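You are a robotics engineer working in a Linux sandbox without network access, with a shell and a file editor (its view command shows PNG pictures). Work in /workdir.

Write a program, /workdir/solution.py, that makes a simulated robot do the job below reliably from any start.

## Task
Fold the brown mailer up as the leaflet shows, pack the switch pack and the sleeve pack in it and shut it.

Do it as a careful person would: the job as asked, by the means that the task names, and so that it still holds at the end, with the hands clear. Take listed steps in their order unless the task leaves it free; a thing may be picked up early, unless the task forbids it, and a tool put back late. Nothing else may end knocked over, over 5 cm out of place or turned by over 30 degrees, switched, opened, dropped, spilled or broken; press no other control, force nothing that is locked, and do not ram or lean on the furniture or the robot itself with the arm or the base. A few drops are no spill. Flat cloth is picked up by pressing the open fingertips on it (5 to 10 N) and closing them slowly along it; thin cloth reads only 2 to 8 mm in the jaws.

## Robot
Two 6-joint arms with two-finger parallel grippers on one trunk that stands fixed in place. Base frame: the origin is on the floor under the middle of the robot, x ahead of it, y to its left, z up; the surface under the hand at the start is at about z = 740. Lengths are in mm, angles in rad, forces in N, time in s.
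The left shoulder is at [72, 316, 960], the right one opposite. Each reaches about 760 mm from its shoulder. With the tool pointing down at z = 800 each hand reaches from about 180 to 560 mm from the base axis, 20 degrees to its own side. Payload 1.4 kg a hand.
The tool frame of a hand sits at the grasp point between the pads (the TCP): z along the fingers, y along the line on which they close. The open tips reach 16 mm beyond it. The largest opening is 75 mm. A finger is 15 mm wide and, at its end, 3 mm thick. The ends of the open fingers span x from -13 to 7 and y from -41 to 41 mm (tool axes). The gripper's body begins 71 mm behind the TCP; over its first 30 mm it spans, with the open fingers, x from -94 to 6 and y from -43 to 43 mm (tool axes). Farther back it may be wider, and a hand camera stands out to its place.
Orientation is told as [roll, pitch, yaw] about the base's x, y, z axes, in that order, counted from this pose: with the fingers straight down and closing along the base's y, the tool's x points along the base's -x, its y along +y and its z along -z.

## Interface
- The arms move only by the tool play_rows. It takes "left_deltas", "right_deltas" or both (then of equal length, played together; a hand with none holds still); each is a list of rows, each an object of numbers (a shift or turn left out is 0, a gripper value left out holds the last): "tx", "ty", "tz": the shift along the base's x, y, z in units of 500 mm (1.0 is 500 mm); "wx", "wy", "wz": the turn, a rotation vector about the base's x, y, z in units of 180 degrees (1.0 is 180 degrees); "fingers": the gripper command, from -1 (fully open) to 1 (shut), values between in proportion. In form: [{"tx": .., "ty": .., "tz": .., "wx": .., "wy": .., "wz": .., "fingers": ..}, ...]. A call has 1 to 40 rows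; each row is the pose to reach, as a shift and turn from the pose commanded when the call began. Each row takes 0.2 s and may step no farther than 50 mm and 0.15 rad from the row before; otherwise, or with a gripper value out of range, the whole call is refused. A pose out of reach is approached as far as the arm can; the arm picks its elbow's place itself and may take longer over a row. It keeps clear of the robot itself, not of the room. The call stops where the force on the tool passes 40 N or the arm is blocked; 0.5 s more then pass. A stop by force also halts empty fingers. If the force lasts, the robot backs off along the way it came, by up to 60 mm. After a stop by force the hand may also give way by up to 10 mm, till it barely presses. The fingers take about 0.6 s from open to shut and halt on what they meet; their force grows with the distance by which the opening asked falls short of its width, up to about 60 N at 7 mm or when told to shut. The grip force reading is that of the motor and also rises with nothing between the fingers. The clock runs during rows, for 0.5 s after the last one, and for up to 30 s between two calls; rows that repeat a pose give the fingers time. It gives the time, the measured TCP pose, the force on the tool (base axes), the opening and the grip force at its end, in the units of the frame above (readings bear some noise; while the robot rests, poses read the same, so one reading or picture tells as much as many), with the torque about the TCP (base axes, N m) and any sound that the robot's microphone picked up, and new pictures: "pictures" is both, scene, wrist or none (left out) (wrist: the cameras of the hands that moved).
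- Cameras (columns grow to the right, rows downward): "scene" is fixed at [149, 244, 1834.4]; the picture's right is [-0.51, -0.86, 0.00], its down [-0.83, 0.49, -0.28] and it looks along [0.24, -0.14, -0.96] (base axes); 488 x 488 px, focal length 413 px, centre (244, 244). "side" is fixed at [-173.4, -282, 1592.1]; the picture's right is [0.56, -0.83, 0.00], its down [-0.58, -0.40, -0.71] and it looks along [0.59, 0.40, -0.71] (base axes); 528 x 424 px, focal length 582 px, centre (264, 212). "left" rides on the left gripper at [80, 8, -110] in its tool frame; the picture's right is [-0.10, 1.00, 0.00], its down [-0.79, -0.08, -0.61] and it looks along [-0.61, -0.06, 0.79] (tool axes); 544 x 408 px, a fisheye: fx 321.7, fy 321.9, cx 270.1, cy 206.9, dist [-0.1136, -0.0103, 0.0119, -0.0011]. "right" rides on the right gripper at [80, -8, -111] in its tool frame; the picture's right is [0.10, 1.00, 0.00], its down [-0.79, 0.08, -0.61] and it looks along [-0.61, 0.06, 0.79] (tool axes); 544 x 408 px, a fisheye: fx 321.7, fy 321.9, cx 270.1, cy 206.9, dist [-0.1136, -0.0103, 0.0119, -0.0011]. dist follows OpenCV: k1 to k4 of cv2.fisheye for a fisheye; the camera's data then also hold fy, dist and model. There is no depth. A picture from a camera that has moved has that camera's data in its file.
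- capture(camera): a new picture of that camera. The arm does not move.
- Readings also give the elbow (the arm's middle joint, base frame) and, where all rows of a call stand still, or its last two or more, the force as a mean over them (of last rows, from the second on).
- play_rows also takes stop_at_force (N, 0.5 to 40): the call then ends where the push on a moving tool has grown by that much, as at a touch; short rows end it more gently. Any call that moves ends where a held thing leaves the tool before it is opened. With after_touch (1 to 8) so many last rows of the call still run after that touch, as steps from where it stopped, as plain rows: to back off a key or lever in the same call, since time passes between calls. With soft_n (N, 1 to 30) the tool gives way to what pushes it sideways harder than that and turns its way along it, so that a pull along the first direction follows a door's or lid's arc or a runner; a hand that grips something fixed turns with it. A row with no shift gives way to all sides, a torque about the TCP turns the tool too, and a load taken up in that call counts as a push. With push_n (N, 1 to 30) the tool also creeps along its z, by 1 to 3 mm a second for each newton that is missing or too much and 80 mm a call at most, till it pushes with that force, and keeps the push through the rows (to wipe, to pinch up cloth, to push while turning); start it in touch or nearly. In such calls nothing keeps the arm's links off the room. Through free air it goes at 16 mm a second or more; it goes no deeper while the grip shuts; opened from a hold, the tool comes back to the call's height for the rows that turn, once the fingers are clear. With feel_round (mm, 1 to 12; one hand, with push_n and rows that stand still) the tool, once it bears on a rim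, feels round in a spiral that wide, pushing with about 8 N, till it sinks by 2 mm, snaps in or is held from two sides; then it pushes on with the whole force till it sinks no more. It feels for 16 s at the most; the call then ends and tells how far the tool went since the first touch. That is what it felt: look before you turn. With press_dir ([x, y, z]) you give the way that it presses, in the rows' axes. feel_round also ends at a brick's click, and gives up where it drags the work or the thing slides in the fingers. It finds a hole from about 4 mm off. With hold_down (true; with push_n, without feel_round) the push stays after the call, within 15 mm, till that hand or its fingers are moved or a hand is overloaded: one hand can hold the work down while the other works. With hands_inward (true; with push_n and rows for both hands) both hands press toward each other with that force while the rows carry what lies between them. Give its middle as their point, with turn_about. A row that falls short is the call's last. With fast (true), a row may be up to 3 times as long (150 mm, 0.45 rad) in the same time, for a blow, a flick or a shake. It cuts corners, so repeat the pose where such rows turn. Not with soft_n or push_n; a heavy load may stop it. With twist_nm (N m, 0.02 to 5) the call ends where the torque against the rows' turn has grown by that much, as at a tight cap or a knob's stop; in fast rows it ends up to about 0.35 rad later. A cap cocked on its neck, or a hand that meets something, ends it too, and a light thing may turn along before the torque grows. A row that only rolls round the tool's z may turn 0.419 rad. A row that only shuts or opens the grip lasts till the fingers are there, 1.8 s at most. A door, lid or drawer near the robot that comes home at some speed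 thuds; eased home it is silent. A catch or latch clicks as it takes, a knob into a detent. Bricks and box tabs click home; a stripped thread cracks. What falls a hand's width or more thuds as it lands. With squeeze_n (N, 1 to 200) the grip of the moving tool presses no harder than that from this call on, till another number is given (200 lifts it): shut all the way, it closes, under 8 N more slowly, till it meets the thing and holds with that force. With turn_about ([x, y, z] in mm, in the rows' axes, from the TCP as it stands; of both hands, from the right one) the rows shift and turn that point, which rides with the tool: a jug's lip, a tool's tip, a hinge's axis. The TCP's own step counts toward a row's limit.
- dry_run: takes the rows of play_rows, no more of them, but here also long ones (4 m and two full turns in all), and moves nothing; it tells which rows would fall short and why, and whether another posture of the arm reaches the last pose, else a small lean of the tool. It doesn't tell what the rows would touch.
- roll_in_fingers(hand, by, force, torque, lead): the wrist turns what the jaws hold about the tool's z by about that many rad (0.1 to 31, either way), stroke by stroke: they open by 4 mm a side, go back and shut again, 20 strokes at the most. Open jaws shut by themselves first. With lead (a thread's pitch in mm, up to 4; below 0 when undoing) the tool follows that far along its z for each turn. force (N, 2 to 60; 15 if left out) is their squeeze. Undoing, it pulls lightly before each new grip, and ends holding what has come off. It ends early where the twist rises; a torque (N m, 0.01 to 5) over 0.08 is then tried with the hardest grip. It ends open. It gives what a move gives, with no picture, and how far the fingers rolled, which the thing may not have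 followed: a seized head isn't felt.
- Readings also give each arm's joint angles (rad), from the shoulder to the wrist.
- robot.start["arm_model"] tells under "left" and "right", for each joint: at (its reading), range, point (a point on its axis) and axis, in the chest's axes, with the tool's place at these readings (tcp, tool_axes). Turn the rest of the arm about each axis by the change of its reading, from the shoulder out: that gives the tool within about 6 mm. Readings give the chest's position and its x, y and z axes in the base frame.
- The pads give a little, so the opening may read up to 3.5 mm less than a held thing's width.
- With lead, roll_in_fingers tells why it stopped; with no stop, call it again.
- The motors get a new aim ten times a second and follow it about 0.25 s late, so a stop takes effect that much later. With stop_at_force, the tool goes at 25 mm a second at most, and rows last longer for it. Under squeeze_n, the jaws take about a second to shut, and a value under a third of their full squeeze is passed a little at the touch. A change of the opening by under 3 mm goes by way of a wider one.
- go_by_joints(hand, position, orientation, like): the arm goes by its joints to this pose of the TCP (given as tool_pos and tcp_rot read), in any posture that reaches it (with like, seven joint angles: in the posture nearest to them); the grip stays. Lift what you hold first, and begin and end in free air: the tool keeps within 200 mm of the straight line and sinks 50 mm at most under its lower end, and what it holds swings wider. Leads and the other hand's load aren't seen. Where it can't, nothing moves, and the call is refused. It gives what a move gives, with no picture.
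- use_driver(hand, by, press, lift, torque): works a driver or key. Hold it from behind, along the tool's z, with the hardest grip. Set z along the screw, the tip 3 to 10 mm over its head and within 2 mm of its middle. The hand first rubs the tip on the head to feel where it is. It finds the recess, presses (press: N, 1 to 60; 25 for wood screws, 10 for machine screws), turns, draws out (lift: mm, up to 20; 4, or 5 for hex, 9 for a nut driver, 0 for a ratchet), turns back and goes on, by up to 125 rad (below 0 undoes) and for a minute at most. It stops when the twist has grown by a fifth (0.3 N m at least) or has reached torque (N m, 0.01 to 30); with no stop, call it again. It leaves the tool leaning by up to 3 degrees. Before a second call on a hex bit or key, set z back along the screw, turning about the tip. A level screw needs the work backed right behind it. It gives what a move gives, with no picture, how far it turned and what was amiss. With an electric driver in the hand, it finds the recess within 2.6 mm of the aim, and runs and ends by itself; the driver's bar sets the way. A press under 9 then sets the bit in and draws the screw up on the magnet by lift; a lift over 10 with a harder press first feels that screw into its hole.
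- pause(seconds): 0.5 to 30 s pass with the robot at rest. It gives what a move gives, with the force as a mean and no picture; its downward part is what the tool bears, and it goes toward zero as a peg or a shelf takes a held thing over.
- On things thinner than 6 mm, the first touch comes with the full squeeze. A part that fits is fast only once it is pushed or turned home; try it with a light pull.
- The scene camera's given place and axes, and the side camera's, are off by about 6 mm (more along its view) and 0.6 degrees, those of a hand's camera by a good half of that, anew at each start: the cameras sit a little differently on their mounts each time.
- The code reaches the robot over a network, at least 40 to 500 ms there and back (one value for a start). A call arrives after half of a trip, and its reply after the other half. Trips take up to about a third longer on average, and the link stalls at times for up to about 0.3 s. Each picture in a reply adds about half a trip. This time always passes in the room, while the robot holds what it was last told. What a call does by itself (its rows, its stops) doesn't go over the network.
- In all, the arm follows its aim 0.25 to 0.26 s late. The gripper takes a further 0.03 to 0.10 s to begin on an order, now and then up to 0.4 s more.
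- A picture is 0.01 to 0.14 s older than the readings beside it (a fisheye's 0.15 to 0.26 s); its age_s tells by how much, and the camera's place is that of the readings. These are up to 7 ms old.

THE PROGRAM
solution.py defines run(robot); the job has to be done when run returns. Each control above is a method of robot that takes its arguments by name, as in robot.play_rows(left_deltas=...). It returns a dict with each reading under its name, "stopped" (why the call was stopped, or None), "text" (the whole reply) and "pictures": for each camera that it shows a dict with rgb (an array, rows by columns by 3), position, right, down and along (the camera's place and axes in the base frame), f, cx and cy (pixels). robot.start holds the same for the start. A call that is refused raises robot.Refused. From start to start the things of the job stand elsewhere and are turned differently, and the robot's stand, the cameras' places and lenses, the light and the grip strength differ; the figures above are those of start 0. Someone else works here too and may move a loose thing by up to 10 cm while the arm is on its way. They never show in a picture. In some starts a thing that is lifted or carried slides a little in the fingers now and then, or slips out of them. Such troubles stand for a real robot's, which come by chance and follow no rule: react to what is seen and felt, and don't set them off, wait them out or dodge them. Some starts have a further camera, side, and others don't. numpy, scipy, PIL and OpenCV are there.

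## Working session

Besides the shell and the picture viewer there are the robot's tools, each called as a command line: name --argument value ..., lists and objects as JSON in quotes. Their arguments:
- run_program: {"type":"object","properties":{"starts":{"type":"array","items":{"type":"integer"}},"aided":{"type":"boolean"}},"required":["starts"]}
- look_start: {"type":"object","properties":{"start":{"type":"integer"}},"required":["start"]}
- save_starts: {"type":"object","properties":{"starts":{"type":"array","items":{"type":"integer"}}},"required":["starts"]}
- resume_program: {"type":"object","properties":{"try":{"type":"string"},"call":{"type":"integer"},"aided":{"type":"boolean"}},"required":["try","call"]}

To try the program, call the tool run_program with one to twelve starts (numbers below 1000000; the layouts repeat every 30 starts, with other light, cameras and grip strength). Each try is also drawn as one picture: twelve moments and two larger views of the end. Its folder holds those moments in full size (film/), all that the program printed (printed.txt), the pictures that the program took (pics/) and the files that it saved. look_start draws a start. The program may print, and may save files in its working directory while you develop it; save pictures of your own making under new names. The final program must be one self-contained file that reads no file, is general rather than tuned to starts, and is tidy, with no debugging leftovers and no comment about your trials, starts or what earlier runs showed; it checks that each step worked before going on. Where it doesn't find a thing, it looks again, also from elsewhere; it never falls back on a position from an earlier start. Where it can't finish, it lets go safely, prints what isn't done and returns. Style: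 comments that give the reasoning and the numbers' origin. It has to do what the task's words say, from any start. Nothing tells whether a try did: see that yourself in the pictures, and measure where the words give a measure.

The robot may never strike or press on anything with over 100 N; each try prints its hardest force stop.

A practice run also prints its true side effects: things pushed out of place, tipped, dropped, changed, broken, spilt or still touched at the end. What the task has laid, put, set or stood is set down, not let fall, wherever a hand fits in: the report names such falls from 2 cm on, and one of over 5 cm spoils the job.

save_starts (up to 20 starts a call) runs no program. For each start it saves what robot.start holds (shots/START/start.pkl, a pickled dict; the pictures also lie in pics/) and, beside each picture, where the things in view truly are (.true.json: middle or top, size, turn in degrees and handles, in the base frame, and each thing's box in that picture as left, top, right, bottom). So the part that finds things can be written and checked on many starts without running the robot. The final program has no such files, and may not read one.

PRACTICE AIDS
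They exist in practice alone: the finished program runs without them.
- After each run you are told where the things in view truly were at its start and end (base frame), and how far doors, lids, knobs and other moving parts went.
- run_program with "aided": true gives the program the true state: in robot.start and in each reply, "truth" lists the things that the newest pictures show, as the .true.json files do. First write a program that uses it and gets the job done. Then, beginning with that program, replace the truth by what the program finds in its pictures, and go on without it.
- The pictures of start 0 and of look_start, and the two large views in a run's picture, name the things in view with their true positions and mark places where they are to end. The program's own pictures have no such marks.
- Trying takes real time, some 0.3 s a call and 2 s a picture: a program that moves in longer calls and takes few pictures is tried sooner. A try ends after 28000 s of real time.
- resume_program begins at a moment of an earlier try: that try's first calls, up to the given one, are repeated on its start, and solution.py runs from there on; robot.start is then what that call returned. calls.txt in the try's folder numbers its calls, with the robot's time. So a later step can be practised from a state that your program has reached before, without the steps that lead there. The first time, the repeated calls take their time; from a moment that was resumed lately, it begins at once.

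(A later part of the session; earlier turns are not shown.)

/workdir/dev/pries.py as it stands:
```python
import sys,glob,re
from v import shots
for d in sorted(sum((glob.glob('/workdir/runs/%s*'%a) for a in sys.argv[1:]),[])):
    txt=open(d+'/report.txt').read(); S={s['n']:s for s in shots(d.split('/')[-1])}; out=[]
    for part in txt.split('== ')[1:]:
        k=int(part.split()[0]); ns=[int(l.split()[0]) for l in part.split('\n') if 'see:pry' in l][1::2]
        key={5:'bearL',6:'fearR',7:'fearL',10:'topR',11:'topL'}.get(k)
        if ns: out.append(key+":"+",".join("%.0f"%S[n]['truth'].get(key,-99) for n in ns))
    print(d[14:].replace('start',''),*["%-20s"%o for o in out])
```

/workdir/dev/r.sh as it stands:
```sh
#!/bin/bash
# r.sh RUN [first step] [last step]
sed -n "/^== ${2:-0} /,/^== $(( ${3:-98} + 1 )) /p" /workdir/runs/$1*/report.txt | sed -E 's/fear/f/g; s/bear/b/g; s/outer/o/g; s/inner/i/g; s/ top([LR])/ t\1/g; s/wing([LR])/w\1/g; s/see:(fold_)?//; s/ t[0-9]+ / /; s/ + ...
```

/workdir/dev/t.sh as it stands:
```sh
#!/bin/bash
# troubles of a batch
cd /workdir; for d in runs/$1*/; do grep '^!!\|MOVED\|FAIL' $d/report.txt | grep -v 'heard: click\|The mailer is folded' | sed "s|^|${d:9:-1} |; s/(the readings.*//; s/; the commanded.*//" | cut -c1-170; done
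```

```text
truly, at the start (base frame, mm): brown mailer middle [374.0, 162.0, 742.0], turned -12.0 degrees; switch pack middle [363.0, -106.0, 749.0], turned 11.0 degrees; brown mailer inside top [374.0, 166.0, 743.0], turned -12.0 degrees; sleeve pack middle [271.0, 523.0, 748.0], turned -152.0 degrees; brown mailer left lid wing middle [307.0, 353.0, 742.0], turned to -0.0 degrees (shut 90.0, open 0.0); brown mailer lid middle [410.0, 331.0, 742.0], turned to 0.0 degrees (shut 90.0, open 0.0); brown mailer tuck flap middle [427.0, 411.0, 742.0], turned to 0.0 degrees (shut 90.0, open 0.0); scrap tray middle [405.0, -440.0, 754.0], turned -90.0 degrees; brown mailer left back ear middle [279.0, 270.0, 742.0], turned to -0.0 degrees (shut 90.0, open 0.0); brown mailer back wall middle [392.0, 248.0, 742.0], turned to -0.1 degrees (shut 90.0, open 0.0); rusty switch middle [310.0, -550.0, 744.0], turned -85.0 degrees; brown mailer right lid wing middle [512.0, 310.0, 742.0], turned to -0.0 degrees (shut 90.0, open 0.0); brown mailer left outer wall middle [252.0, 188.0, 742.0], turned to -0.0 degrees (shut 90.0, open 0.0); brown mailer left wall top middle [219.0, 195.0, 742.0], turned to -0.0 degrees (shut 90.0, open 0.0); switch lead middle [455.0, -537.0, 742.0]; brown mailer left inner wall middle [187.0, 202.0, 742.0], turned to -0.0 degrees (shut 90.0, open 0.0)
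truly, at the end (base frame, mm): brown mailer middle [409.0, -3.0, 741.0], turned -91.0 degrees; rusty switch middle [310.0, -550.0, 744.0], turned -85.0 degrees; scrap tray middle [421.0, -473.0, 754.0], turned -89.0 degrees; switch lead middle [455.0, -537.0, 742.0]; bright switch middle [450.0, -575.0, 744.0], turned -96.0 degrees; brown mailer right wall top middle [407.0, -93.0, 803.0], turned to 87.3 degrees (shut 90.0, open 0.0); brown mailer left wall top middle [411.0, 88.0, 803.0], turned to 90.0 degrees (shut 90.0, open 0.0); brown mailer right outer wall middle [407.0, -96.0, 772.0], turned to 89.5 degrees (shut 90.0, open 0.0); brown mailer left outer wall middle [411.0, 91.0, 772.0], turned to 89.5 degrees (shut 90.0, open 0.0); brown mailer right inner wall middle [407.0, -89.0, 773.0], turned to 92.0 degrees (shut 90.0, open 0.0); brown mailer left inner wall middle [411.0, 84.0, 773.0], turned to 89.3 degrees (shut 90.0, open 0.0); brown mailer right lid wing middle [408.0, -84.0, 778.0], turned to 92.8 degrees (shut 90.0, open 0.0); switch lead middle [596.0, -577.0, 742.0]; brown mailer front wall middle [352.0, -1.0, 772.0], turned to 89.1 degrees (shut 90.0, open 0.0); brown mailer tuck flap middle [355.0, -1.0, 771.0], turned to 88.2 degrees (shut 90.0, open 0.0); brown mailer lid middle [409.0, -3.0, 800.0], turned to 91.3 degrees (shut 90.0, open 0.0)
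truly, parts that move: brown mailer left lid wing turns from 90 (shut) to 0 (open) degrees: -0 at the start, -31.3 to 156.9 on the way, 93.3 at the end; brown mailer lid turns from 90 (shut) to 0 (open) degrees: 0 at the start, -23.4 to 91.3 on the way, 91.3 at the end; brown mailer tuck flap turns from 90 (shut) to 0 (open) degrees: 0 at the start, 0 to 113.3 on the way, 88.2 at the end; brown mailer left back ear turns from 90 (shut) to 0 (open) degrees: -0 at the start, -20.3 to 144.4 on the way, 89.5 at the end; brown mailer back wall turns from 90 (shut) to 0 (open) degrees: -0.1 at the start, -0.1 to 146 on the way, 91.1 at the end; brown mailer right lid wing turns from 90 (shut) to 0 (open) degrees: -0 at the start, -0 to 155.7 on the way, 92.8 at the end; brown mailer left outer wall turns from 90 (shut) to 0 (open) degrees: -0 at the start, -1 to 90.4 on the way, 89.5 at the end; brown mailer left wall top turns from 90 (shut) to 0 (open) degrees: -0 at the start, -1 to 98.4 on the way, 90 at the end
The mailer is folded, packed and shut.

start 106: the program ran to its end; ended at 1258 s after 536 calls; force stops 0; side effects: none; picture: runs/099_start106/film.png
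truly, at the start (base frame, mm): brown mailer middle [485.0, 55.0, 742.0], turned 30.0 degrees; switch pack middle [375.0, -273.0, 749.0], turned -75.0 degrees; brown mailer inside top [483.0, 58.0, 743.0], turned 30.0 degrees; sleeve pack middle [465.0, 409.0, 748.0], turned -170.0 degrees; brown mailer left inner wall middle [319.0, -40.0, 742.0], turned to -0.0 degrees (shut 90.0, open 0.0); brown mailer lid middle [399.0, 204.0, 742.0], turned to 0.0 degrees (shut 90.0, open 0.0); brown mailer left lid wing middle [308.0, 153.0, 742.0], turned to -0.0 degrees (shut 90.0, open 0.0); brown mailer left wall top middle [348.0, -24.0, 742.0], turned to -0.0 degrees (shut 90.0, open 0.0); brown mailer tuck flap middle [358.0, 275.0, 741.0], turned to 0.0 degrees (shut 90.0, open 0.0); brown mailer left outer wall middle [377.0, -7.0, 742.0], turned to -0.0 degrees (shut 90.0, open 0.0); brown mailer back wall middle [441.0, 130.0, 742.0], turned to -0.0 degrees (shut 90.0, open 0.0); brown mailer left back ear middle [342.0, 72.0, 742.0], turned to -0.0 degrees (shut 90.0, open 0.0); brown mailer right lid wing middle [489.0, 257.0, 742.0], turned to -0.0 degrees (shut 90.0, open 0.0); brown mailer left front ear middle [428.0, -77.0, 742.0], turned to -0.0 degrees (shut 90.0, open 0.0); brown mailer right back ear middle [542.0, 186.0, 742.0], turned to -0.0 degrees (shut 90.0, open 0.0); brown mailer front wall middle [528.0, -20.0, 742.0], turned to -0.0 degrees (shut 90.0, open 0.0)
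truly, at the end (base frame, mm): brown mailer middle [436.0, -4.0, 741.0], turned -97.0 degrees; scrap tray middle [505.0, -540.0, 754.0], turned -90.0 degrees; rusty switch middle [410.0, -650.0, 744.0], turned -85.0 degrees; brown mailer left wall top middle [448.0, 85.0, 803.0], turned to 86.8 degrees (shut 90.0, open 0.0); brown mailer right wall top middle [424.0, -94.0, 803.0], turned to 89.8 degrees (shut 90.0, open 0.0); brown mailer right outer wall middle [424.0, -97.0, 772.0], turned to 89.5 degrees (shut 90.0, open 0.0); brown mailer left outer wall middle [448.0, 89.0, 772.0], turned to 89.6 degrees (shut 90.0, open 0.0); brown mailer left inner wall middle [447.0, 82.0, 773.0], turned to 92.6 degrees (shut 90.0, open 0.0); brown mailer right inner wall middle [425.0, -90.0, 773.0], turned to 89.6 degrees (shut 90.0, open 0.0); brown mailer left lid wing middle [447.0, 77.0, 778.0], turned to 90.8 degrees (shut 90.0, open 0.0); switch lead middle [555.0, -637.0, 742.0]; bright switch middle [550.0, -675.0, 744.0], turned -96.0 degrees; brown mailer front wall middle [379.0, 3.0, 772.0], turned to 89.1 degrees (shut 90.0, open 0.0); brown mailer tuck flap middle [383.0, 3.0, 771.0], turned to 88.2 degrees (shut 90.0, open 0.0); brown mailer lid middle [436.0, -4.0, 800.0], turned to 91.4 degrees (shut 90.0, open 0.0)
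truly, parts that move: brown mailer left inner wall turns from 90 (shut) to 0 (open) degrees: -0 at the start, -0.1 to 111.9 on the way, 92.6 at the end; brown mailer lid turns from 90 (shut) to 0 (open) degrees: 0 at the start, -20.5 to 91.4 on the way, 91.4 at the end; brown mailer left lid wing turns from 90 (shut) to 0 (open) degrees: -0 at the start, -43.2 to 152.1 on the way, 90.8 at the end; brown mailer left wall top turns from 90 (shut) to 0 (open) degrees: -0 at the start, -0.9 to 98.1 on the way, 86.8 at the end; brown mailer tuck flap turns from 90 (shut) to 0 (open) degrees: 0 at the start, -0.9 to 112.3 on the way, 88.2 at the end; brown mailer left outer wall turns from 90 (shut) to 0 (open) degrees: -0 at the start, -0.1 to 90 on the way, 89.6 at the end; brown mailer back wall turns from 90 (shut) to 0 (open) degrees: -0 at the start, -0.1 to 146.8 on the way, 91 at the end; brown mailer left back ear turns from 90 (shut) to 0 (open) degrees: -0 at the start, -21.2 to 145.5 on the way, 89.5 at the end
The mailer is folded, packed and shut.

start 107: the program ran to its end; ended at 1180 s after 501 calls; force stops 0; side effects: none; picture: runs/099_start107/film.png
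truly, at the start (base frame, mm): brown mailer middle [481.0, -46.0, 742.0], turned -48.0 degrees; switch pack middle [397.0, -300.0, 749.0], turned 62.0 degrees; brown mailer inside top [484.0, -44.0, 743.0], turned -48.0 degrees; sleeve pack middle [501.0, 337.0, 748.0], turned -2.0 degrees; brown mailer front wall middle [417.0, -105.0, 742.0], turned to -0.0 degrees (shut 90.0, open 0.0); brown mailer right front ear middle [494.0, -189.0, 742.0], turned to -0.0 degrees (shut 90.0, open 0.0); brown mailer left front ear middle [340.0, -19.0, 742.0], turned to -0.0 degrees (shut 90.0, open 0.0); brown mailer right outer wall middle [564.0, -138.0, 742.0], turned to -0.0 degrees (shut 90.0, open 0.0); brown mailer right wall top middle [587.0, -163.0, 742.0], turned to -0.0 degrees (shut 90.0, open 0.0); brown mailer right inner wall middle [609.0, -188.0, 742.0], turned to -0.0 degrees (shut 90.0, open 0.0); brown mailer left outer wall middle [398.0, 46.0, 742.0], turned to -0.0 degrees (shut 90.0, open 0.0); brown mailer left wall top middle [375.0, 71.0, 742.0], turned to -0.0 degrees (shut 90.0, open 0.0); brown mailer back wall middle [546.0, 12.0, 742.0], turned to -0.0 degrees (shut 90.0, open 0.0); brown mailer right back ear middle [622.0, -74.0, 742.0], turned to -0.0 degrees (shut 90.0, open 0.0); brown mailer left inner wall middle [353.0, 95.0, 742.0], turned to -0.0 degrees (shut 90.0, open 0.0); brown mailer left back ear middle [467.0, 96.0, 742.0], turned to -0.0 degrees (shut 90.0, open 0.0)
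truly, at the end (base frame, mm): brown mailer middle [422.0, 6.0, 741.0], turned -91.0 degrees; scrap tray middle [505.0, -540.0, 754.0], turned -90.0 degrees; rusty switch middle [410.0, -650.0, 744.0], turned -85.0 degrees; brown mailer left wall top middle [424.0, 96.0, 803.0], turned to 90.3 degrees (shut 90.0, open 0.0); brown mailer right wall top middle [420.0, -84.0, 803.0], turned to 87.0 degrees (shut 90.0, open 0.0); brown mailer left outer wall middle [424.0, 100.0, 772.0], turned to 89.5 degrees (shut 90.0, open 0.0); brown mailer left inner wall middle [424.0, 93.0, 772.0], turned to 89.0 degrees (shut 90.0, open 0.0); brown mailer right outer wall middle [420.0, -87.0, 772.0], turned to 89.6 degrees (shut 90.0, open 0.0); brown mailer left lid wing middle [424.0, 88.0, 778.0], turned to 91.7 degrees (shut 90.0, open 0.0); brown mailer right inner wall middle [420.0, -80.0, 773.0], turned to 92.3 degrees (shut 90.0, open 0.0); switch lead middle [555.0, -637.0, 742.0]; bright switch middle [550.0, -675.0, 744.0], turned -96.0 degrees; brown mailer front wall middle [365.0, 7.0, 772.0], turned to 89.1 degrees (shut 90.0, open 0.0); brown mailer tuck flap middle [368.0, 7.0, 771.0], turned to 88.4 degrees (shut 90.0, open 0.0); brown mailer lid middle [422.0, 6.0, 800.0], turned to 91.2 degrees (shut 90.0, open 0.0)
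truly, parts that move: brown mailer front wall turns from 90 (shut) to 0 (open) degrees: -0 at the start, -0.1 to 148 on the way, 89.1 at the end; brown mailer right front ear turns from 90 (shut) to 0 (open) degrees: -0 at the start, -28.3 to 158.3 on the way, 89.5 at the end; brown mailer left front ear turns from 90 (shut) to 0 (open) degrees: -0 at the start, -25.1 to 158.9 on the way, 89.5 at the end; brown mailer right outer wall turns from 90 (shut) to 0 (open) degrees: -0 at the start, -8.2 to 90.4 on the way, 89.6 at the end; brown mailer right wall top turns from 90 (shut) to 0 (open) degrees: -0 at the start, -1 to 98.2 on the way, 87 at the end; brown mailer right inner wall turns from 90 (shut) to 0 (open) degrees: -0 at the start, -1.5 to 110.3 on the way, 92.3 at the end; brown mailer left outer wall turns from 90 (shut) to 0 (open) degrees: -0 at the start, -0.1 to 90 on the way, 89.5 at the end; brown mailer left wall top turns from 90 (shut) to 0 (open) degrees: -0 at the start, -0.8 to 98.2 on the way, 90.3 at the end
The mailer is folded, packed and shut.

start 108: the program ran to its end; ended at 224 s after 175 calls; force stops 0; side effects: none; picture: runs/099_start108/film.png
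truly, at the start (base frame, mm): brown mailer middle [418.0, -23.0, 741.0], turned -71.0 degrees; switch pack middle [401.0, -322.0, 749.0], turned 151.0 degrees; brown mailer inside top [422.0, -22.0, 743.0], turned -71.0 degrees; sleeve pack middle [480.0, 284.0, 748.0], turned -64.0 degrees; brown mailer left front ear middle [300.0, 58.0, 741.0], turned to -0.0 degrees (shut 90.0, open 0.0); brown mailer right front ear middle [373.0, -160.0, 741.0], turned to -0.0 degrees (shut 90.0, open 0.0); brown mailer left wall top middle [368.0, 126.0, 741.0], turned to 0.0 degrees (shut 90.0, open 0.0); brown mailer front wall middle [336.0, -51.0, 741.0], turned to 0.0 degrees (shut 90.0, open 0.0); brown mailer left outer wall middle [378.0, 94.0, 741.0], turned to -0.0 degrees (shut 90.0, open 0.0); brown mailer left inner wall middle [357.0, 158.0, 741.0], turned to 0.0 degrees (shut 90.0, open 0.0); brown mailer right outer wall middle [457.0, -141.0, 741.0], turned to -0.0 degrees (shut 90.0, open 0.0); brown mailer right wall top middle [468.0, -173.0, 741.0], turned to 0.0 degrees (shut 90.0, open 0.0); brown mailer right inner wall middle [479.0, -205.0, 741.0], turned to 0.0 degrees (shut 90.0, open 0.0); brown mailer left back ear middle [462.0, 113.0, 741.0], turned to 0.0 degrees (shut 90.0, open 0.0); brown mailer back wall middle [500.0, 4.0, 741.0], turned to -0.0 degrees (shut 90.0, open 0.0); brown mailer right back ear middle [536.0, -105.0, 741.0], turned to 0.0 degrees (shut 90.0, open 0.0)
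truly, at the end (base frame, mm): brown mailer middle [418.0, -23.0, 741.0], turned -71.0 degrees; switch pack middle [410.0, -374.0, 749.0], turned 179.0 degrees; brown mailer inside top [422.0, -22.0, 743.0], turned -71.0 degrees; sleeve pack middle [518.0, 376.0, 748.0], turned -42.0 degrees; brown mailer left inner wall middle [357.0, 158.0, 741.0], turned to 0.0 degrees (shut 90.0, open 0.0); brown mailer right front ear middle [373.0, -160.0, 741.0], turned to -0.0 degrees (shut 90.0, open 0.0); scrap tray middle [505.0, -590.0, 754.0], turned -90.0 degrees; brown mailer right inner wall middle [479.0, -205.0, 741.0], turned to 0.0 degrees (shut 90.0, open 0.0); brown mailer left wall top middle [368.0, 126.0, 741.0], turned to 0.0 degrees (shut 90.0, open 0.0); brown mailer right wall top middle [468.0, -173.0, 741.0], turned to 0.0 degrees (shut 90.0, open 0.0); rusty switch middle [410.0, -700.0, 744.0], turned -85.0 degrees; brown mailer right outer wall middle [457.0, -141.0, 741.0], turned to -0.0 degrees (shut 90.0, open 0.0); brown mailer left outer wall middle [378.0, 94.0, 741.0], turned to -0.0 degrees (shut 90.0, open 0.0); brown mailer left back ear middle [462.0, 113.0, 741.0], turned to 0.0 degrees (shut 90.0, open 0.0); brown mailer left front ear middle [300.0, 58.0, 741.0], turned to -0.0 degrees (shut 90.0, open 0.0); brown mailer front wall middle [336.0, -51.0, 741.0], turned to 0.0 degrees (shut 90.0, open 0.0)
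truly, parts that move: brown mailer left front ear turns from 90 (shut) to 0 (open) degrees: -0 at the start, -0 to -0 on the way, -0 at the end; brown mailer right front ear turns from 90 (shut) to 0 (open) degrees: -0 at the start, -0 to -0 on the way, -0 at the end; brown mailer left wall top turns from 90 (shut) to 0 (open) degrees: 0 at the start, 0 to 0 on the way, 0 at the end; brown mailer front wall turns from 90 (shut) to 0 (open) degrees: 0 at the start, 0 to 0 on the way, 0 at the end; brown mailer left outer wall turns from 90 (shut) to 0 (open) degrees: -0 at the start, -0 to -0 on the way, -0 at the end; brown mailer left inner wall turns from 90 (shut) to 0 (open) degrees: 0 at the start, 0 to 0 on the way, 0 at the end; brown mailer right outer wall turns from 90 (shut) to 0 (open) degrees: -0 at the start, -0 to -0 on the way, -0 at the end; brown mailer right wall top turns from 90 (shut) to 0 (open) degrees: 0 at the start, 0 to 0 on the way, 0 at the end
Not done: fold the back wall; lift the front wall; fold the

start 109: the program ran to its end; ended at 1287 s after 505 calls; force stops 0; side effects: none; picture: runs/099_start109/film.png
truly, at the start (base frame, mm): brown mailer middle [545.0, 37.0, 742.0], turned 54.0 degrees; switch pack middle [554.0, -392.0, 749.0], turned -56.0 degrees; brown mailer inside top [542.0, 39.0, 743.0], turned 54.0 degrees; sleeve pack middle [435.0, 346.0, 748.0], turned 82.0 degrees; brown mailer left lid wing middle [344.0, 54.0, 742.0], turned to -0.0 degrees (shut 90.0, open 0.0); brown mailer tuck flap middle [340.0, 186.0, 741.0], turned to 0.0 degrees (shut 90.0, open 0.0); brown mailer lid middle [406.0, 138.0, 742.0], turned to 0.0 degrees (shut 90.0, open 0.0); brown mailer left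 back ear middle [409.0, -6.0, 742.0], turned to -0.0 degrees (shut 90.0, open 0.0); brown mailer back wall middle [475.0, 88.0, 742.0], turned to -0.0 degrees (shut 90.0, open 0.0); brown mailer right lid wing middle [466.0, 223.0, 742.0], turned to -0.0 degrees (shut 90.0, open 0.0); brown mailer left outer wall middle [473.0, -64.0, 742.0], turned to -0.0 degrees (shut 90.0, open 0.0); brown mailer right back ear middle [543.0, 180.0, 742.0], turned to -0.0 degrees (shut 90.0, open 0.0); brown mailer left wall top middle [453.0, -91.0, 742.0], turned to -0.0 degrees (shut 90.0, open 0.0); brown mailer left inner wall middle [433.0, -118.0, 742.0], turned to -0.0 degrees (shut 90.0, open 0.0); scrap tray middle [505.0, -590.0, 754.0], turned -90.0 degrees; rusty switch middle [410.0, -700.0, 744.0], turned -85.0 degrees
truly, at the end (base frame, mm): brown mailer middle [415.0, 0.0, 741.0], turned -91.0 degrees; scrap tray middle [505.0, -590.0, 754.0], turned -90.0 degrees; brown mailer left wall top middle [416.0, 90.0, 803.0], turned to 88.7 degrees (shut 90.0, open 0.0); brown mailer right wall top middle [414.0, -90.0, 803.0], turned to 90.3 degrees (shut 90.0, open 0.0); rusty switch middle [410.0, -700.0, 744.0], turned -85.0 degrees; brown mailer left outer wall middle [417.0, 94.0, 772.0], turned to 89.5 degrees (shut 90.0, open 0.0); brown mailer right outer wall middle [414.0, -93.0, 772.0], turned to 89.5 degrees (shut 90.0, open 0.0); brown mailer left inner wall middle [416.0, 87.0, 773.0], turned to 90.6 degrees (shut 90.0, open 0.0); brown mailer right inner wall middle [415.0, -86.0, 772.0], turned to 89.0 degrees (shut 90.0, open 0.0); brown mailer left lid wing middle [417.0, 81.0, 778.0], turned to 92.1 degrees (shut 90.0, open 0.0); brown mailer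 right lid wing middle [416.0, -82.0, 778.0], turned to 90.7 degrees (shut 90.0, open 0.0); switch lead middle [555.0, -687.0, 742.0]; brown mailer front wall middle [359.0, 1.0, 772.0], turned to 89.1 degrees (shut 90.0, open 0.0); brown mailer tuck flap middle [362.0, 1.0, 771.0], turned to 88.0 degrees (shut 90.0, open 0.0); brown mailer lid middle [416.0, 0.0, 800.0], turned to 91.5 degrees (shut 90.0, open 0.0)
truly, parts that move: brown mailer left lid wing turns from 90 (shut) to 0 (open) degrees: -0 at the start, -37 to 154.2 on the way, 92.1 at the end; brown mailer tuck flap turns from 90 (shut) to 0 (open) degrees: 0 at the start, -0.2 to 113.2 on the way, 88 at the end; brown mailer lid turns from 90 (shut) to 0 (open) degrees: 0 at the start, -22 to 91.5 on the way, 91.5 at the end; brown mailer left back ear turns from 90 (shut) to 0 (open) degrees: -0 at the start, -21.9 to 144.3 on the way, 89.5 at the end; brown mailer back wall turns from 90 (shut) to 0 (open) degrees: -0 at the start, -0.1 to 147.1 on the way, 90.9 at the end; brown mailer right lid wing turns from 90 (shut) to 0 (open) degrees: -0 at the start, -0 to 152.5 on the way, 90.7 at the end; brown mailer left outer wall turns from 90 (shut) to 0 (open) degrees: -0 at the start, -0.2 to 90.4 on the way, 89.5 at the end; brown mailer right back ear turns from 90 (shut) to 0 (open) degrees: -0 at the start, -26.5 to 143.2 on the way, 89.5 at the end
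The mailer is folded, packed and shut.

start 110: the program ran to its end; ended at 1236 s after 520 calls; force stops 0; side effects: none; picture: runs/099_start110/film.png
truly, at the start (base frame, mm): brown mailer middle [412.0, -38.0, 742.0], turned -31.0 degrees; switch pack middle [489.0, -235.0, 749.0], turned -5.0 degrees; brown mailer inside top [414.0, -35.0, 743.0], turned -31.0 degrees; sleeve pack middle [613.0, 317.0, 748.0], turned 130.0 degrees; rusty switch middle [410.0, -650.0, 744.0], turned -85.0 degrees; scrap tray middle [505.0, -540.0, 754.0], turned -90.0 degrees; switch lead middle [555.0, -637.0, 742.0]; bright switch middle [550.0, -675.0, 744.0], turned -96.0 degrees; brown mailer left lid wing middle [412.0, 164.0, 742.0], turned to 0.0 degrees (shut 90.0, open 0.0); brown mailer right front ear middle [465.0, -171.0, 742.0], turned to -0.0 degrees (shut 90.0, open 0.0); brown mailer left back ear middle [358.0, 94.0, 742.0], turned to -0.0 degrees (shut 90.0, open 0.0)
truly, at the end (base frame, mm): brown mailer middle [409.0, 14.0, 741.0], turned -89.0 degrees; scrap tray middle [505.0, -540.0, 754.0], turned -90.0 degrees; rusty switch middle [410.0, -650.0, 744.0], turned -85.0 degrees; brown mailer left wall top middle [407.0, 104.0, 803.0], turned to 89.9 degrees (shut 90.0, open 0.0); brown mailer right wall top middle [411.0, -76.0, 803.0], turned to 88.8 degrees (shut 90.0, open 0.0); brown mailer left outer wall middle [407.0, 108.0, 772.0], turned to 89.5 degrees (shut 90.0, open 0.0); brown mailer right front ear middle [378.0, -77.0, 772.0], turned to 89.5 degrees (shut 90.0, open 0.0); brown mailer left inner wall middle [407.0, 100.0, 773.0], turned to 89.4 degrees (shut 90.0, open 0.0); brown mailer left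 lid wing middle [408.0, 95.0, 778.0], turned to 92.4 degrees (shut 90.0, open 0.0); brown mailer right outer wall middle [411.0, -79.0, 772.0], turned to 89.5 degrees (shut 90.0, open 0.0); brown mailer right inner wall middle [411.0, -72.0, 773.0], turned to 90.5 degrees (shut 90.0, open 0.0); switch lead middle [555.0, -637.0, 742.0]; bright switch middle [550.0, -675.0, 744.0], turned -96.0 degrees; brown mailer front wall middle [351.0, 13.0, 772.0], turned to 86.9 degrees (shut 90.0, open 0.0); brown mailer tuck flap middle [355.0, 13.0, 771.0], turned to 88.1 degrees (shut 90.0, open 0.0); brown mailer lid middle [410.0, 14.0, 800.0], turned to 91.4 degrees (shut 90.0, open 0.0)
truly, parts that move: brown mailer left lid wing turns from 90 (shut) to 0 (open) degrees: 0 at the start, -40.1 to 155.1 on the way, 92.4 at the end; brown mailer right front ear turns from 90 (shut) to 0 (open) degrees: -0 at the start, -28.3 to 160.4 on the way, 89.5 at the end; brown mailer left back ear turns from 90 (shut) to 0 (open) degrees: -0 at the start, -23.3 to 144.1 on the way, 89.5 at the end; brown mailer back wall turns from 90 (shut) to 0 (open) degrees: -0.1 at the start, -0.1 to 147.5 on the way, 91 at the end; brown mailer right outer wall turns from 90 (shut) to 0 (open) degrees: -0 at the start, -7.3 to 90.3 on the way, 89.5 at the end; brown mailer right back ear turns from 90 (shut) to 0 (open) degrees: -0 at the start, -27.7 to 147.4 on the way, 89.5 at the end; brown mailer front wall turns from 90 (shut) to 0 (open) degrees: -0 at the start, -0 to 147.8 on the way, 86.9 at the end; brown mailer right wall top turns from 90 (shut) to 0 (open) degrees: -0 at the start, -1 to 98.4 on the way, 88.8 at the end
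The mailer is folded, packed and shut.
```

```bash
cd /workdir; bash dev/t.sh 099; bash dev/r.sh 099_start108 3 5 | cut -c1-130 | head -30; python3 dev/pries.py 099 2>&1 | tail -5
```

```text
start100 !!    # 339 stopped in row 3 (right hand): the held thing left the tool
start100 !! pack the switch pack: stopped in row 3 (right hand): the held thing left the tool
start100 !! locate carrier switch pack 349
start102 !! locate pick switch pack 51
start102 !! PACK SHIFT search switch pack (348,-146) (340,-56) 52
start102 !!    # 560 stopped in row 13 (left hand): the held thing left the tool
start104 127 t278 MOVED:drag  | 404,31,16 e(-1,5,0) 
start104 130 t281 MOVED:drag  | 404,31,16 e(-1,5,0) 
start104 !! locate pick sleeve pack 379
start104 !! PACK SHIFT search sleeve pack (535,400) (448,444) 380
start105 !! pack the switch pack: the switch pack is not in the right hand
start105 !! pack the switch pack: the switch pack is not in the right hand
start108 79 t126 MOVED:drag  | 416,-20,19 e(-2,3,0) 
start108 81 t128 MOVED:drag  | 416,-20,19 e(-2,3,0) 
start108 82 t128 MOVED:drag  | 416,-20,19 e(-2,3,0) 
start108 83 t128 MOVED:drag  | 416,-20,19 e(-2,3,0) 
start108 84 t128 MOVED:drag  | 416,-20,19 e(-2,3,0) 
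start108 85 t128 MOVED:drag  | 416,-20,19 e(-2,3,0) 
start108 86 t128 MOVED:drag  | 416,-20,19 e(-2,3,0) 
start108 87 t128 MOVED:drag  | 416,-20,19 e(-2,3,0) 
start108 88 t128 MOVED:drag  | 416,-20,19 e(-2,3,0) 
start108 89 t128 MOVED:drag  | 416,-20,19 e(-2,3,0) 
start108 90 t128 MOVED:drag  | 416,-20,19 e(-2,3,0) 
start108 91 t128 MOVED:drag  | 416,-20,19 e(-2,3,0) 
start108 92 t128 MOVED:drag  | 416,-20,19 e(-2,3,0) 
start108 93 t128 MOVED:drag  | 416,-20,19 e(-2,3,0) 
start108 94 t128 MOVED:drag  | 416,-20,19 e(-2,3,0) 
start108 95 t128 MOVED:drag  | 416,-20,19 e(-2,3,0) 
start108 !! fold the back wall: the mailer can't be brought to where the hands reach it
start108 104 t151 MOVED:drag  | 416,-20,19 e(-2,3,0) 
start108 107 t153 MOVED:drag  | 416,-20,19 e(-2,3,0) 
start108 108 t153 MOVED:drag  | 416,-20,19 e(-2,3,0) 
start108 109 t153 MOVED:drag  | 416,-20,19 e(-2,3,0) 
start108 110 t153 MOVED:drag  | 416,-20,19 e(-2,3,0) 
start108 111 t153 MOVED:drag  | 416,-20,19 e(-2,3,0) 
start108 112 t153 MOVED:drag  | 416,-20,19 e(-2,3,0) 
start108 113 t153 MOVED:drag  | 416,-20,19 e(-2,3,0) 
start108 114 t153 MOVED:drag  | 416,-20,19 e(-2,3,0) 
start108 115 t153 MOVED:drag  | 416,-20,19 e(-2,3,0) 
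start108 116 t153 MOVED:drag  | 416,-20,19 e(-2,3,0) 
start108 117 t153 MOVED:drag  | 416,-20,19 e(-2,3,0) 
start108 118 t153 MOVED:drag  | 416,-20,19 e(-2,3,0) 
start108 119 t153 MOVED:drag  | 416,-20,19 e(-2,3,0) 
start108 120 t153 MOVED:drag  | 416,-20,19 e(-2,3,0) 
start108 121 t153 MOVED:drag  | 416,-20,19 e(-2,3,0) 
start108 !! fold the back wall: the mailer can't be brought to where the hands reach it
start108 130 t177 MOVED:drag  | 416,-20,19 e(-2,3,0) 
start108 131 t177 MOVED:drag  | 416,-20,19 e(-2,3,0) 
start108 132 t177 MOVED:drag  | 416,-20,19 e(-2,3,0) 
start108 133 t177 MOVED:drag  | 416,-20,19 e(-2,3,0) 
start108 134 t177 MOVED:drag  | 416,-20,19 e(-2,3,0) 
start108 135 t177 MOVED:drag  | 416,-20,19 e(-2,3,0) 
start108 136 t177 MOVED:drag  | 416,-20,19 e(-2,3,0) 
start108 137 t177 MOVED:drag  | 416,-20,19 e(-2,3,0) 
start108 139 t183 MOVED:drag  | 416,-20,19 e(-2,3,0) 
start108 140 t183 MOVED:drag  | 416,-20,19 e(-2,3,0) 
start108 142 t185 MOVED:drag  | 416,-20,19 e(-2,3,0) 
start108 143 t185 MOVED:drag  | 416,-20,19 e(-2,3,0) 
start108 144 t185 MOVED:drag  | 416,-20,19 e(-2,3,0) 
start108 145 t185 MOVED:drag  | 416,-20,19 e(-2,3,0) 
start108 146 t185 MOVED:drag  | 416,-20,19 e(-2,3,0) 
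start108 147 t185 MOVED:drag  | 416,-20,19 e(-2,3,0) 
start108 !! fold the back wall: the mailer can't be brought to where the hands reach it
start108 156 t204 MOVED:drag  | 416,-20,19 e(-2,3,0) 
start108 159 t206 MOVED:drag  | 416,-20,19 e(-2,3,0) 
start108 160 t206 MOVED:drag  | 416,-20,19 e(-2,3,0) 
start108 161 t206 MOVED:drag  | 416,-20,19 e(-2,3,0) 
start108 162 t206 MOVED:drag  | 416,-20,19 e(-2,3,0) 
start108 163 t206 MOVED:drag  | 416,-20,19 e(-2,3,0) 
start108 164 t206 MOVED:drag  | 416,-20,19 e(-2,3,0) 
start108 165 t206 MOVED:drag  | 416,-20,19 e(-2,3,0) 
start108 166 t206 MOVED:drag  | 416,-20,19 e(-2,3,0) 
start108 167 t206 MOVED:drag  | 416,-20,19 e(-2,3,0) 
start108 168 t206 MOVED:drag  | 416,-20,19 e(-2,3,0) 
start108 169 t206 MOVED:drag  | 416,-20,19 e(-2,3,0) 
start108 170 t206 MOVED:drag  | 416,-20,19 e(-2,3,0) 
start108 171 t206 MOVED:drag  | 416,-20,19 e(-2,3,0) 
start108 172 t206 MOVED:drag  | 416,-20,19 e(-2,3,0) 
start108 173 t206 MOVED:drag  | 416,-20,19 e(-2,3,0) 
start108 !! fold the back wall: the mailer can't be brought to where the hands reach it
start108 !! Not done: fold the back wall; lift the front wall; fold the front wall; fold the left back ear; fold the left front ear; fold the right back ear; fold the rig
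start110 !! PACK SHIFT pick sleeve pack (622,306) (638,298) 67
== 3 lay the switch pack aside
58 end 416,-20,19 e(-2,3,0) 
ck 59 t91
== 4 lay the sleeve pack aside
74 end 416,-20,19 e(-2,3,0)  sw(410,-374,749),0
ck 75 t117
== 5 fold the back wall
79 MOVED:drag 416,-20,19 e(-2,3,0) 
81 MOVED:drag 416,-20,19 e(-2,3,0) 
82 MOVED:drag 416,-20,19 e(-2,3,0) 
83 MOVED:drag 416,-20,19 e(-2,3,0) 
84 MOVED:drag 416,-20,19 e(-2,3,0) 
85 MOVED:drag 416,-20,19 e(-2,3,0) 
86 MOVED:drag 416,-20,19 e(-2,3,0) 
87 MOVED:drag 416,-20,19 e(-2,3,0) 
88 MOVED:drag 416,-20,19 e(-2,3,0) 
89 MOVED:drag 416,-20,19 e(-2,3,0) 
90 MOVED:drag 416,-20,19 e(-2,3,0) 
91 MOVED:drag 416,-20,19 e(-2,3,0) 
92 MOVED:drag 416,-20,19 e(-2,3,0) 
93 MOVED:drag 416,-20,19 e(-2,3,0) 
94 MOVED:drag 416,-20,19 e(-2,3,0) 
95 MOVED:drag 416,-20,19 e(-2,3,0) 
!! fold the back wall: the mailer can't be brought to where the hands reach it
100 recover 0.95 415,-21,19 e(-3,2,0)  sl(518,376,748),0
104 MOVED:drag 416,-20,19 e(-2,3,0) 
107 MOVED:drag 416,-20,19 e(-2,3,0) 
108 MOVED:drag 416,-20,19 e(-2,3,0) 
109 MOVED:drag 416,-20,19 e(-2,3,0) 
110 MOVED:drag 416,-20,19 e(-2,3,0) 
Traceback (most recent call last):
  File "/workdir/dev/pries.py", line 8, in <module>
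    if ns: out.append(key+":"+",".join("%.0f"%S[n]['truth'].get(key,-99) for n in ns))
                      ~~~^~~~
TypeError: unsupported operand type(s) for +: 'NoneType' and 'str'
```

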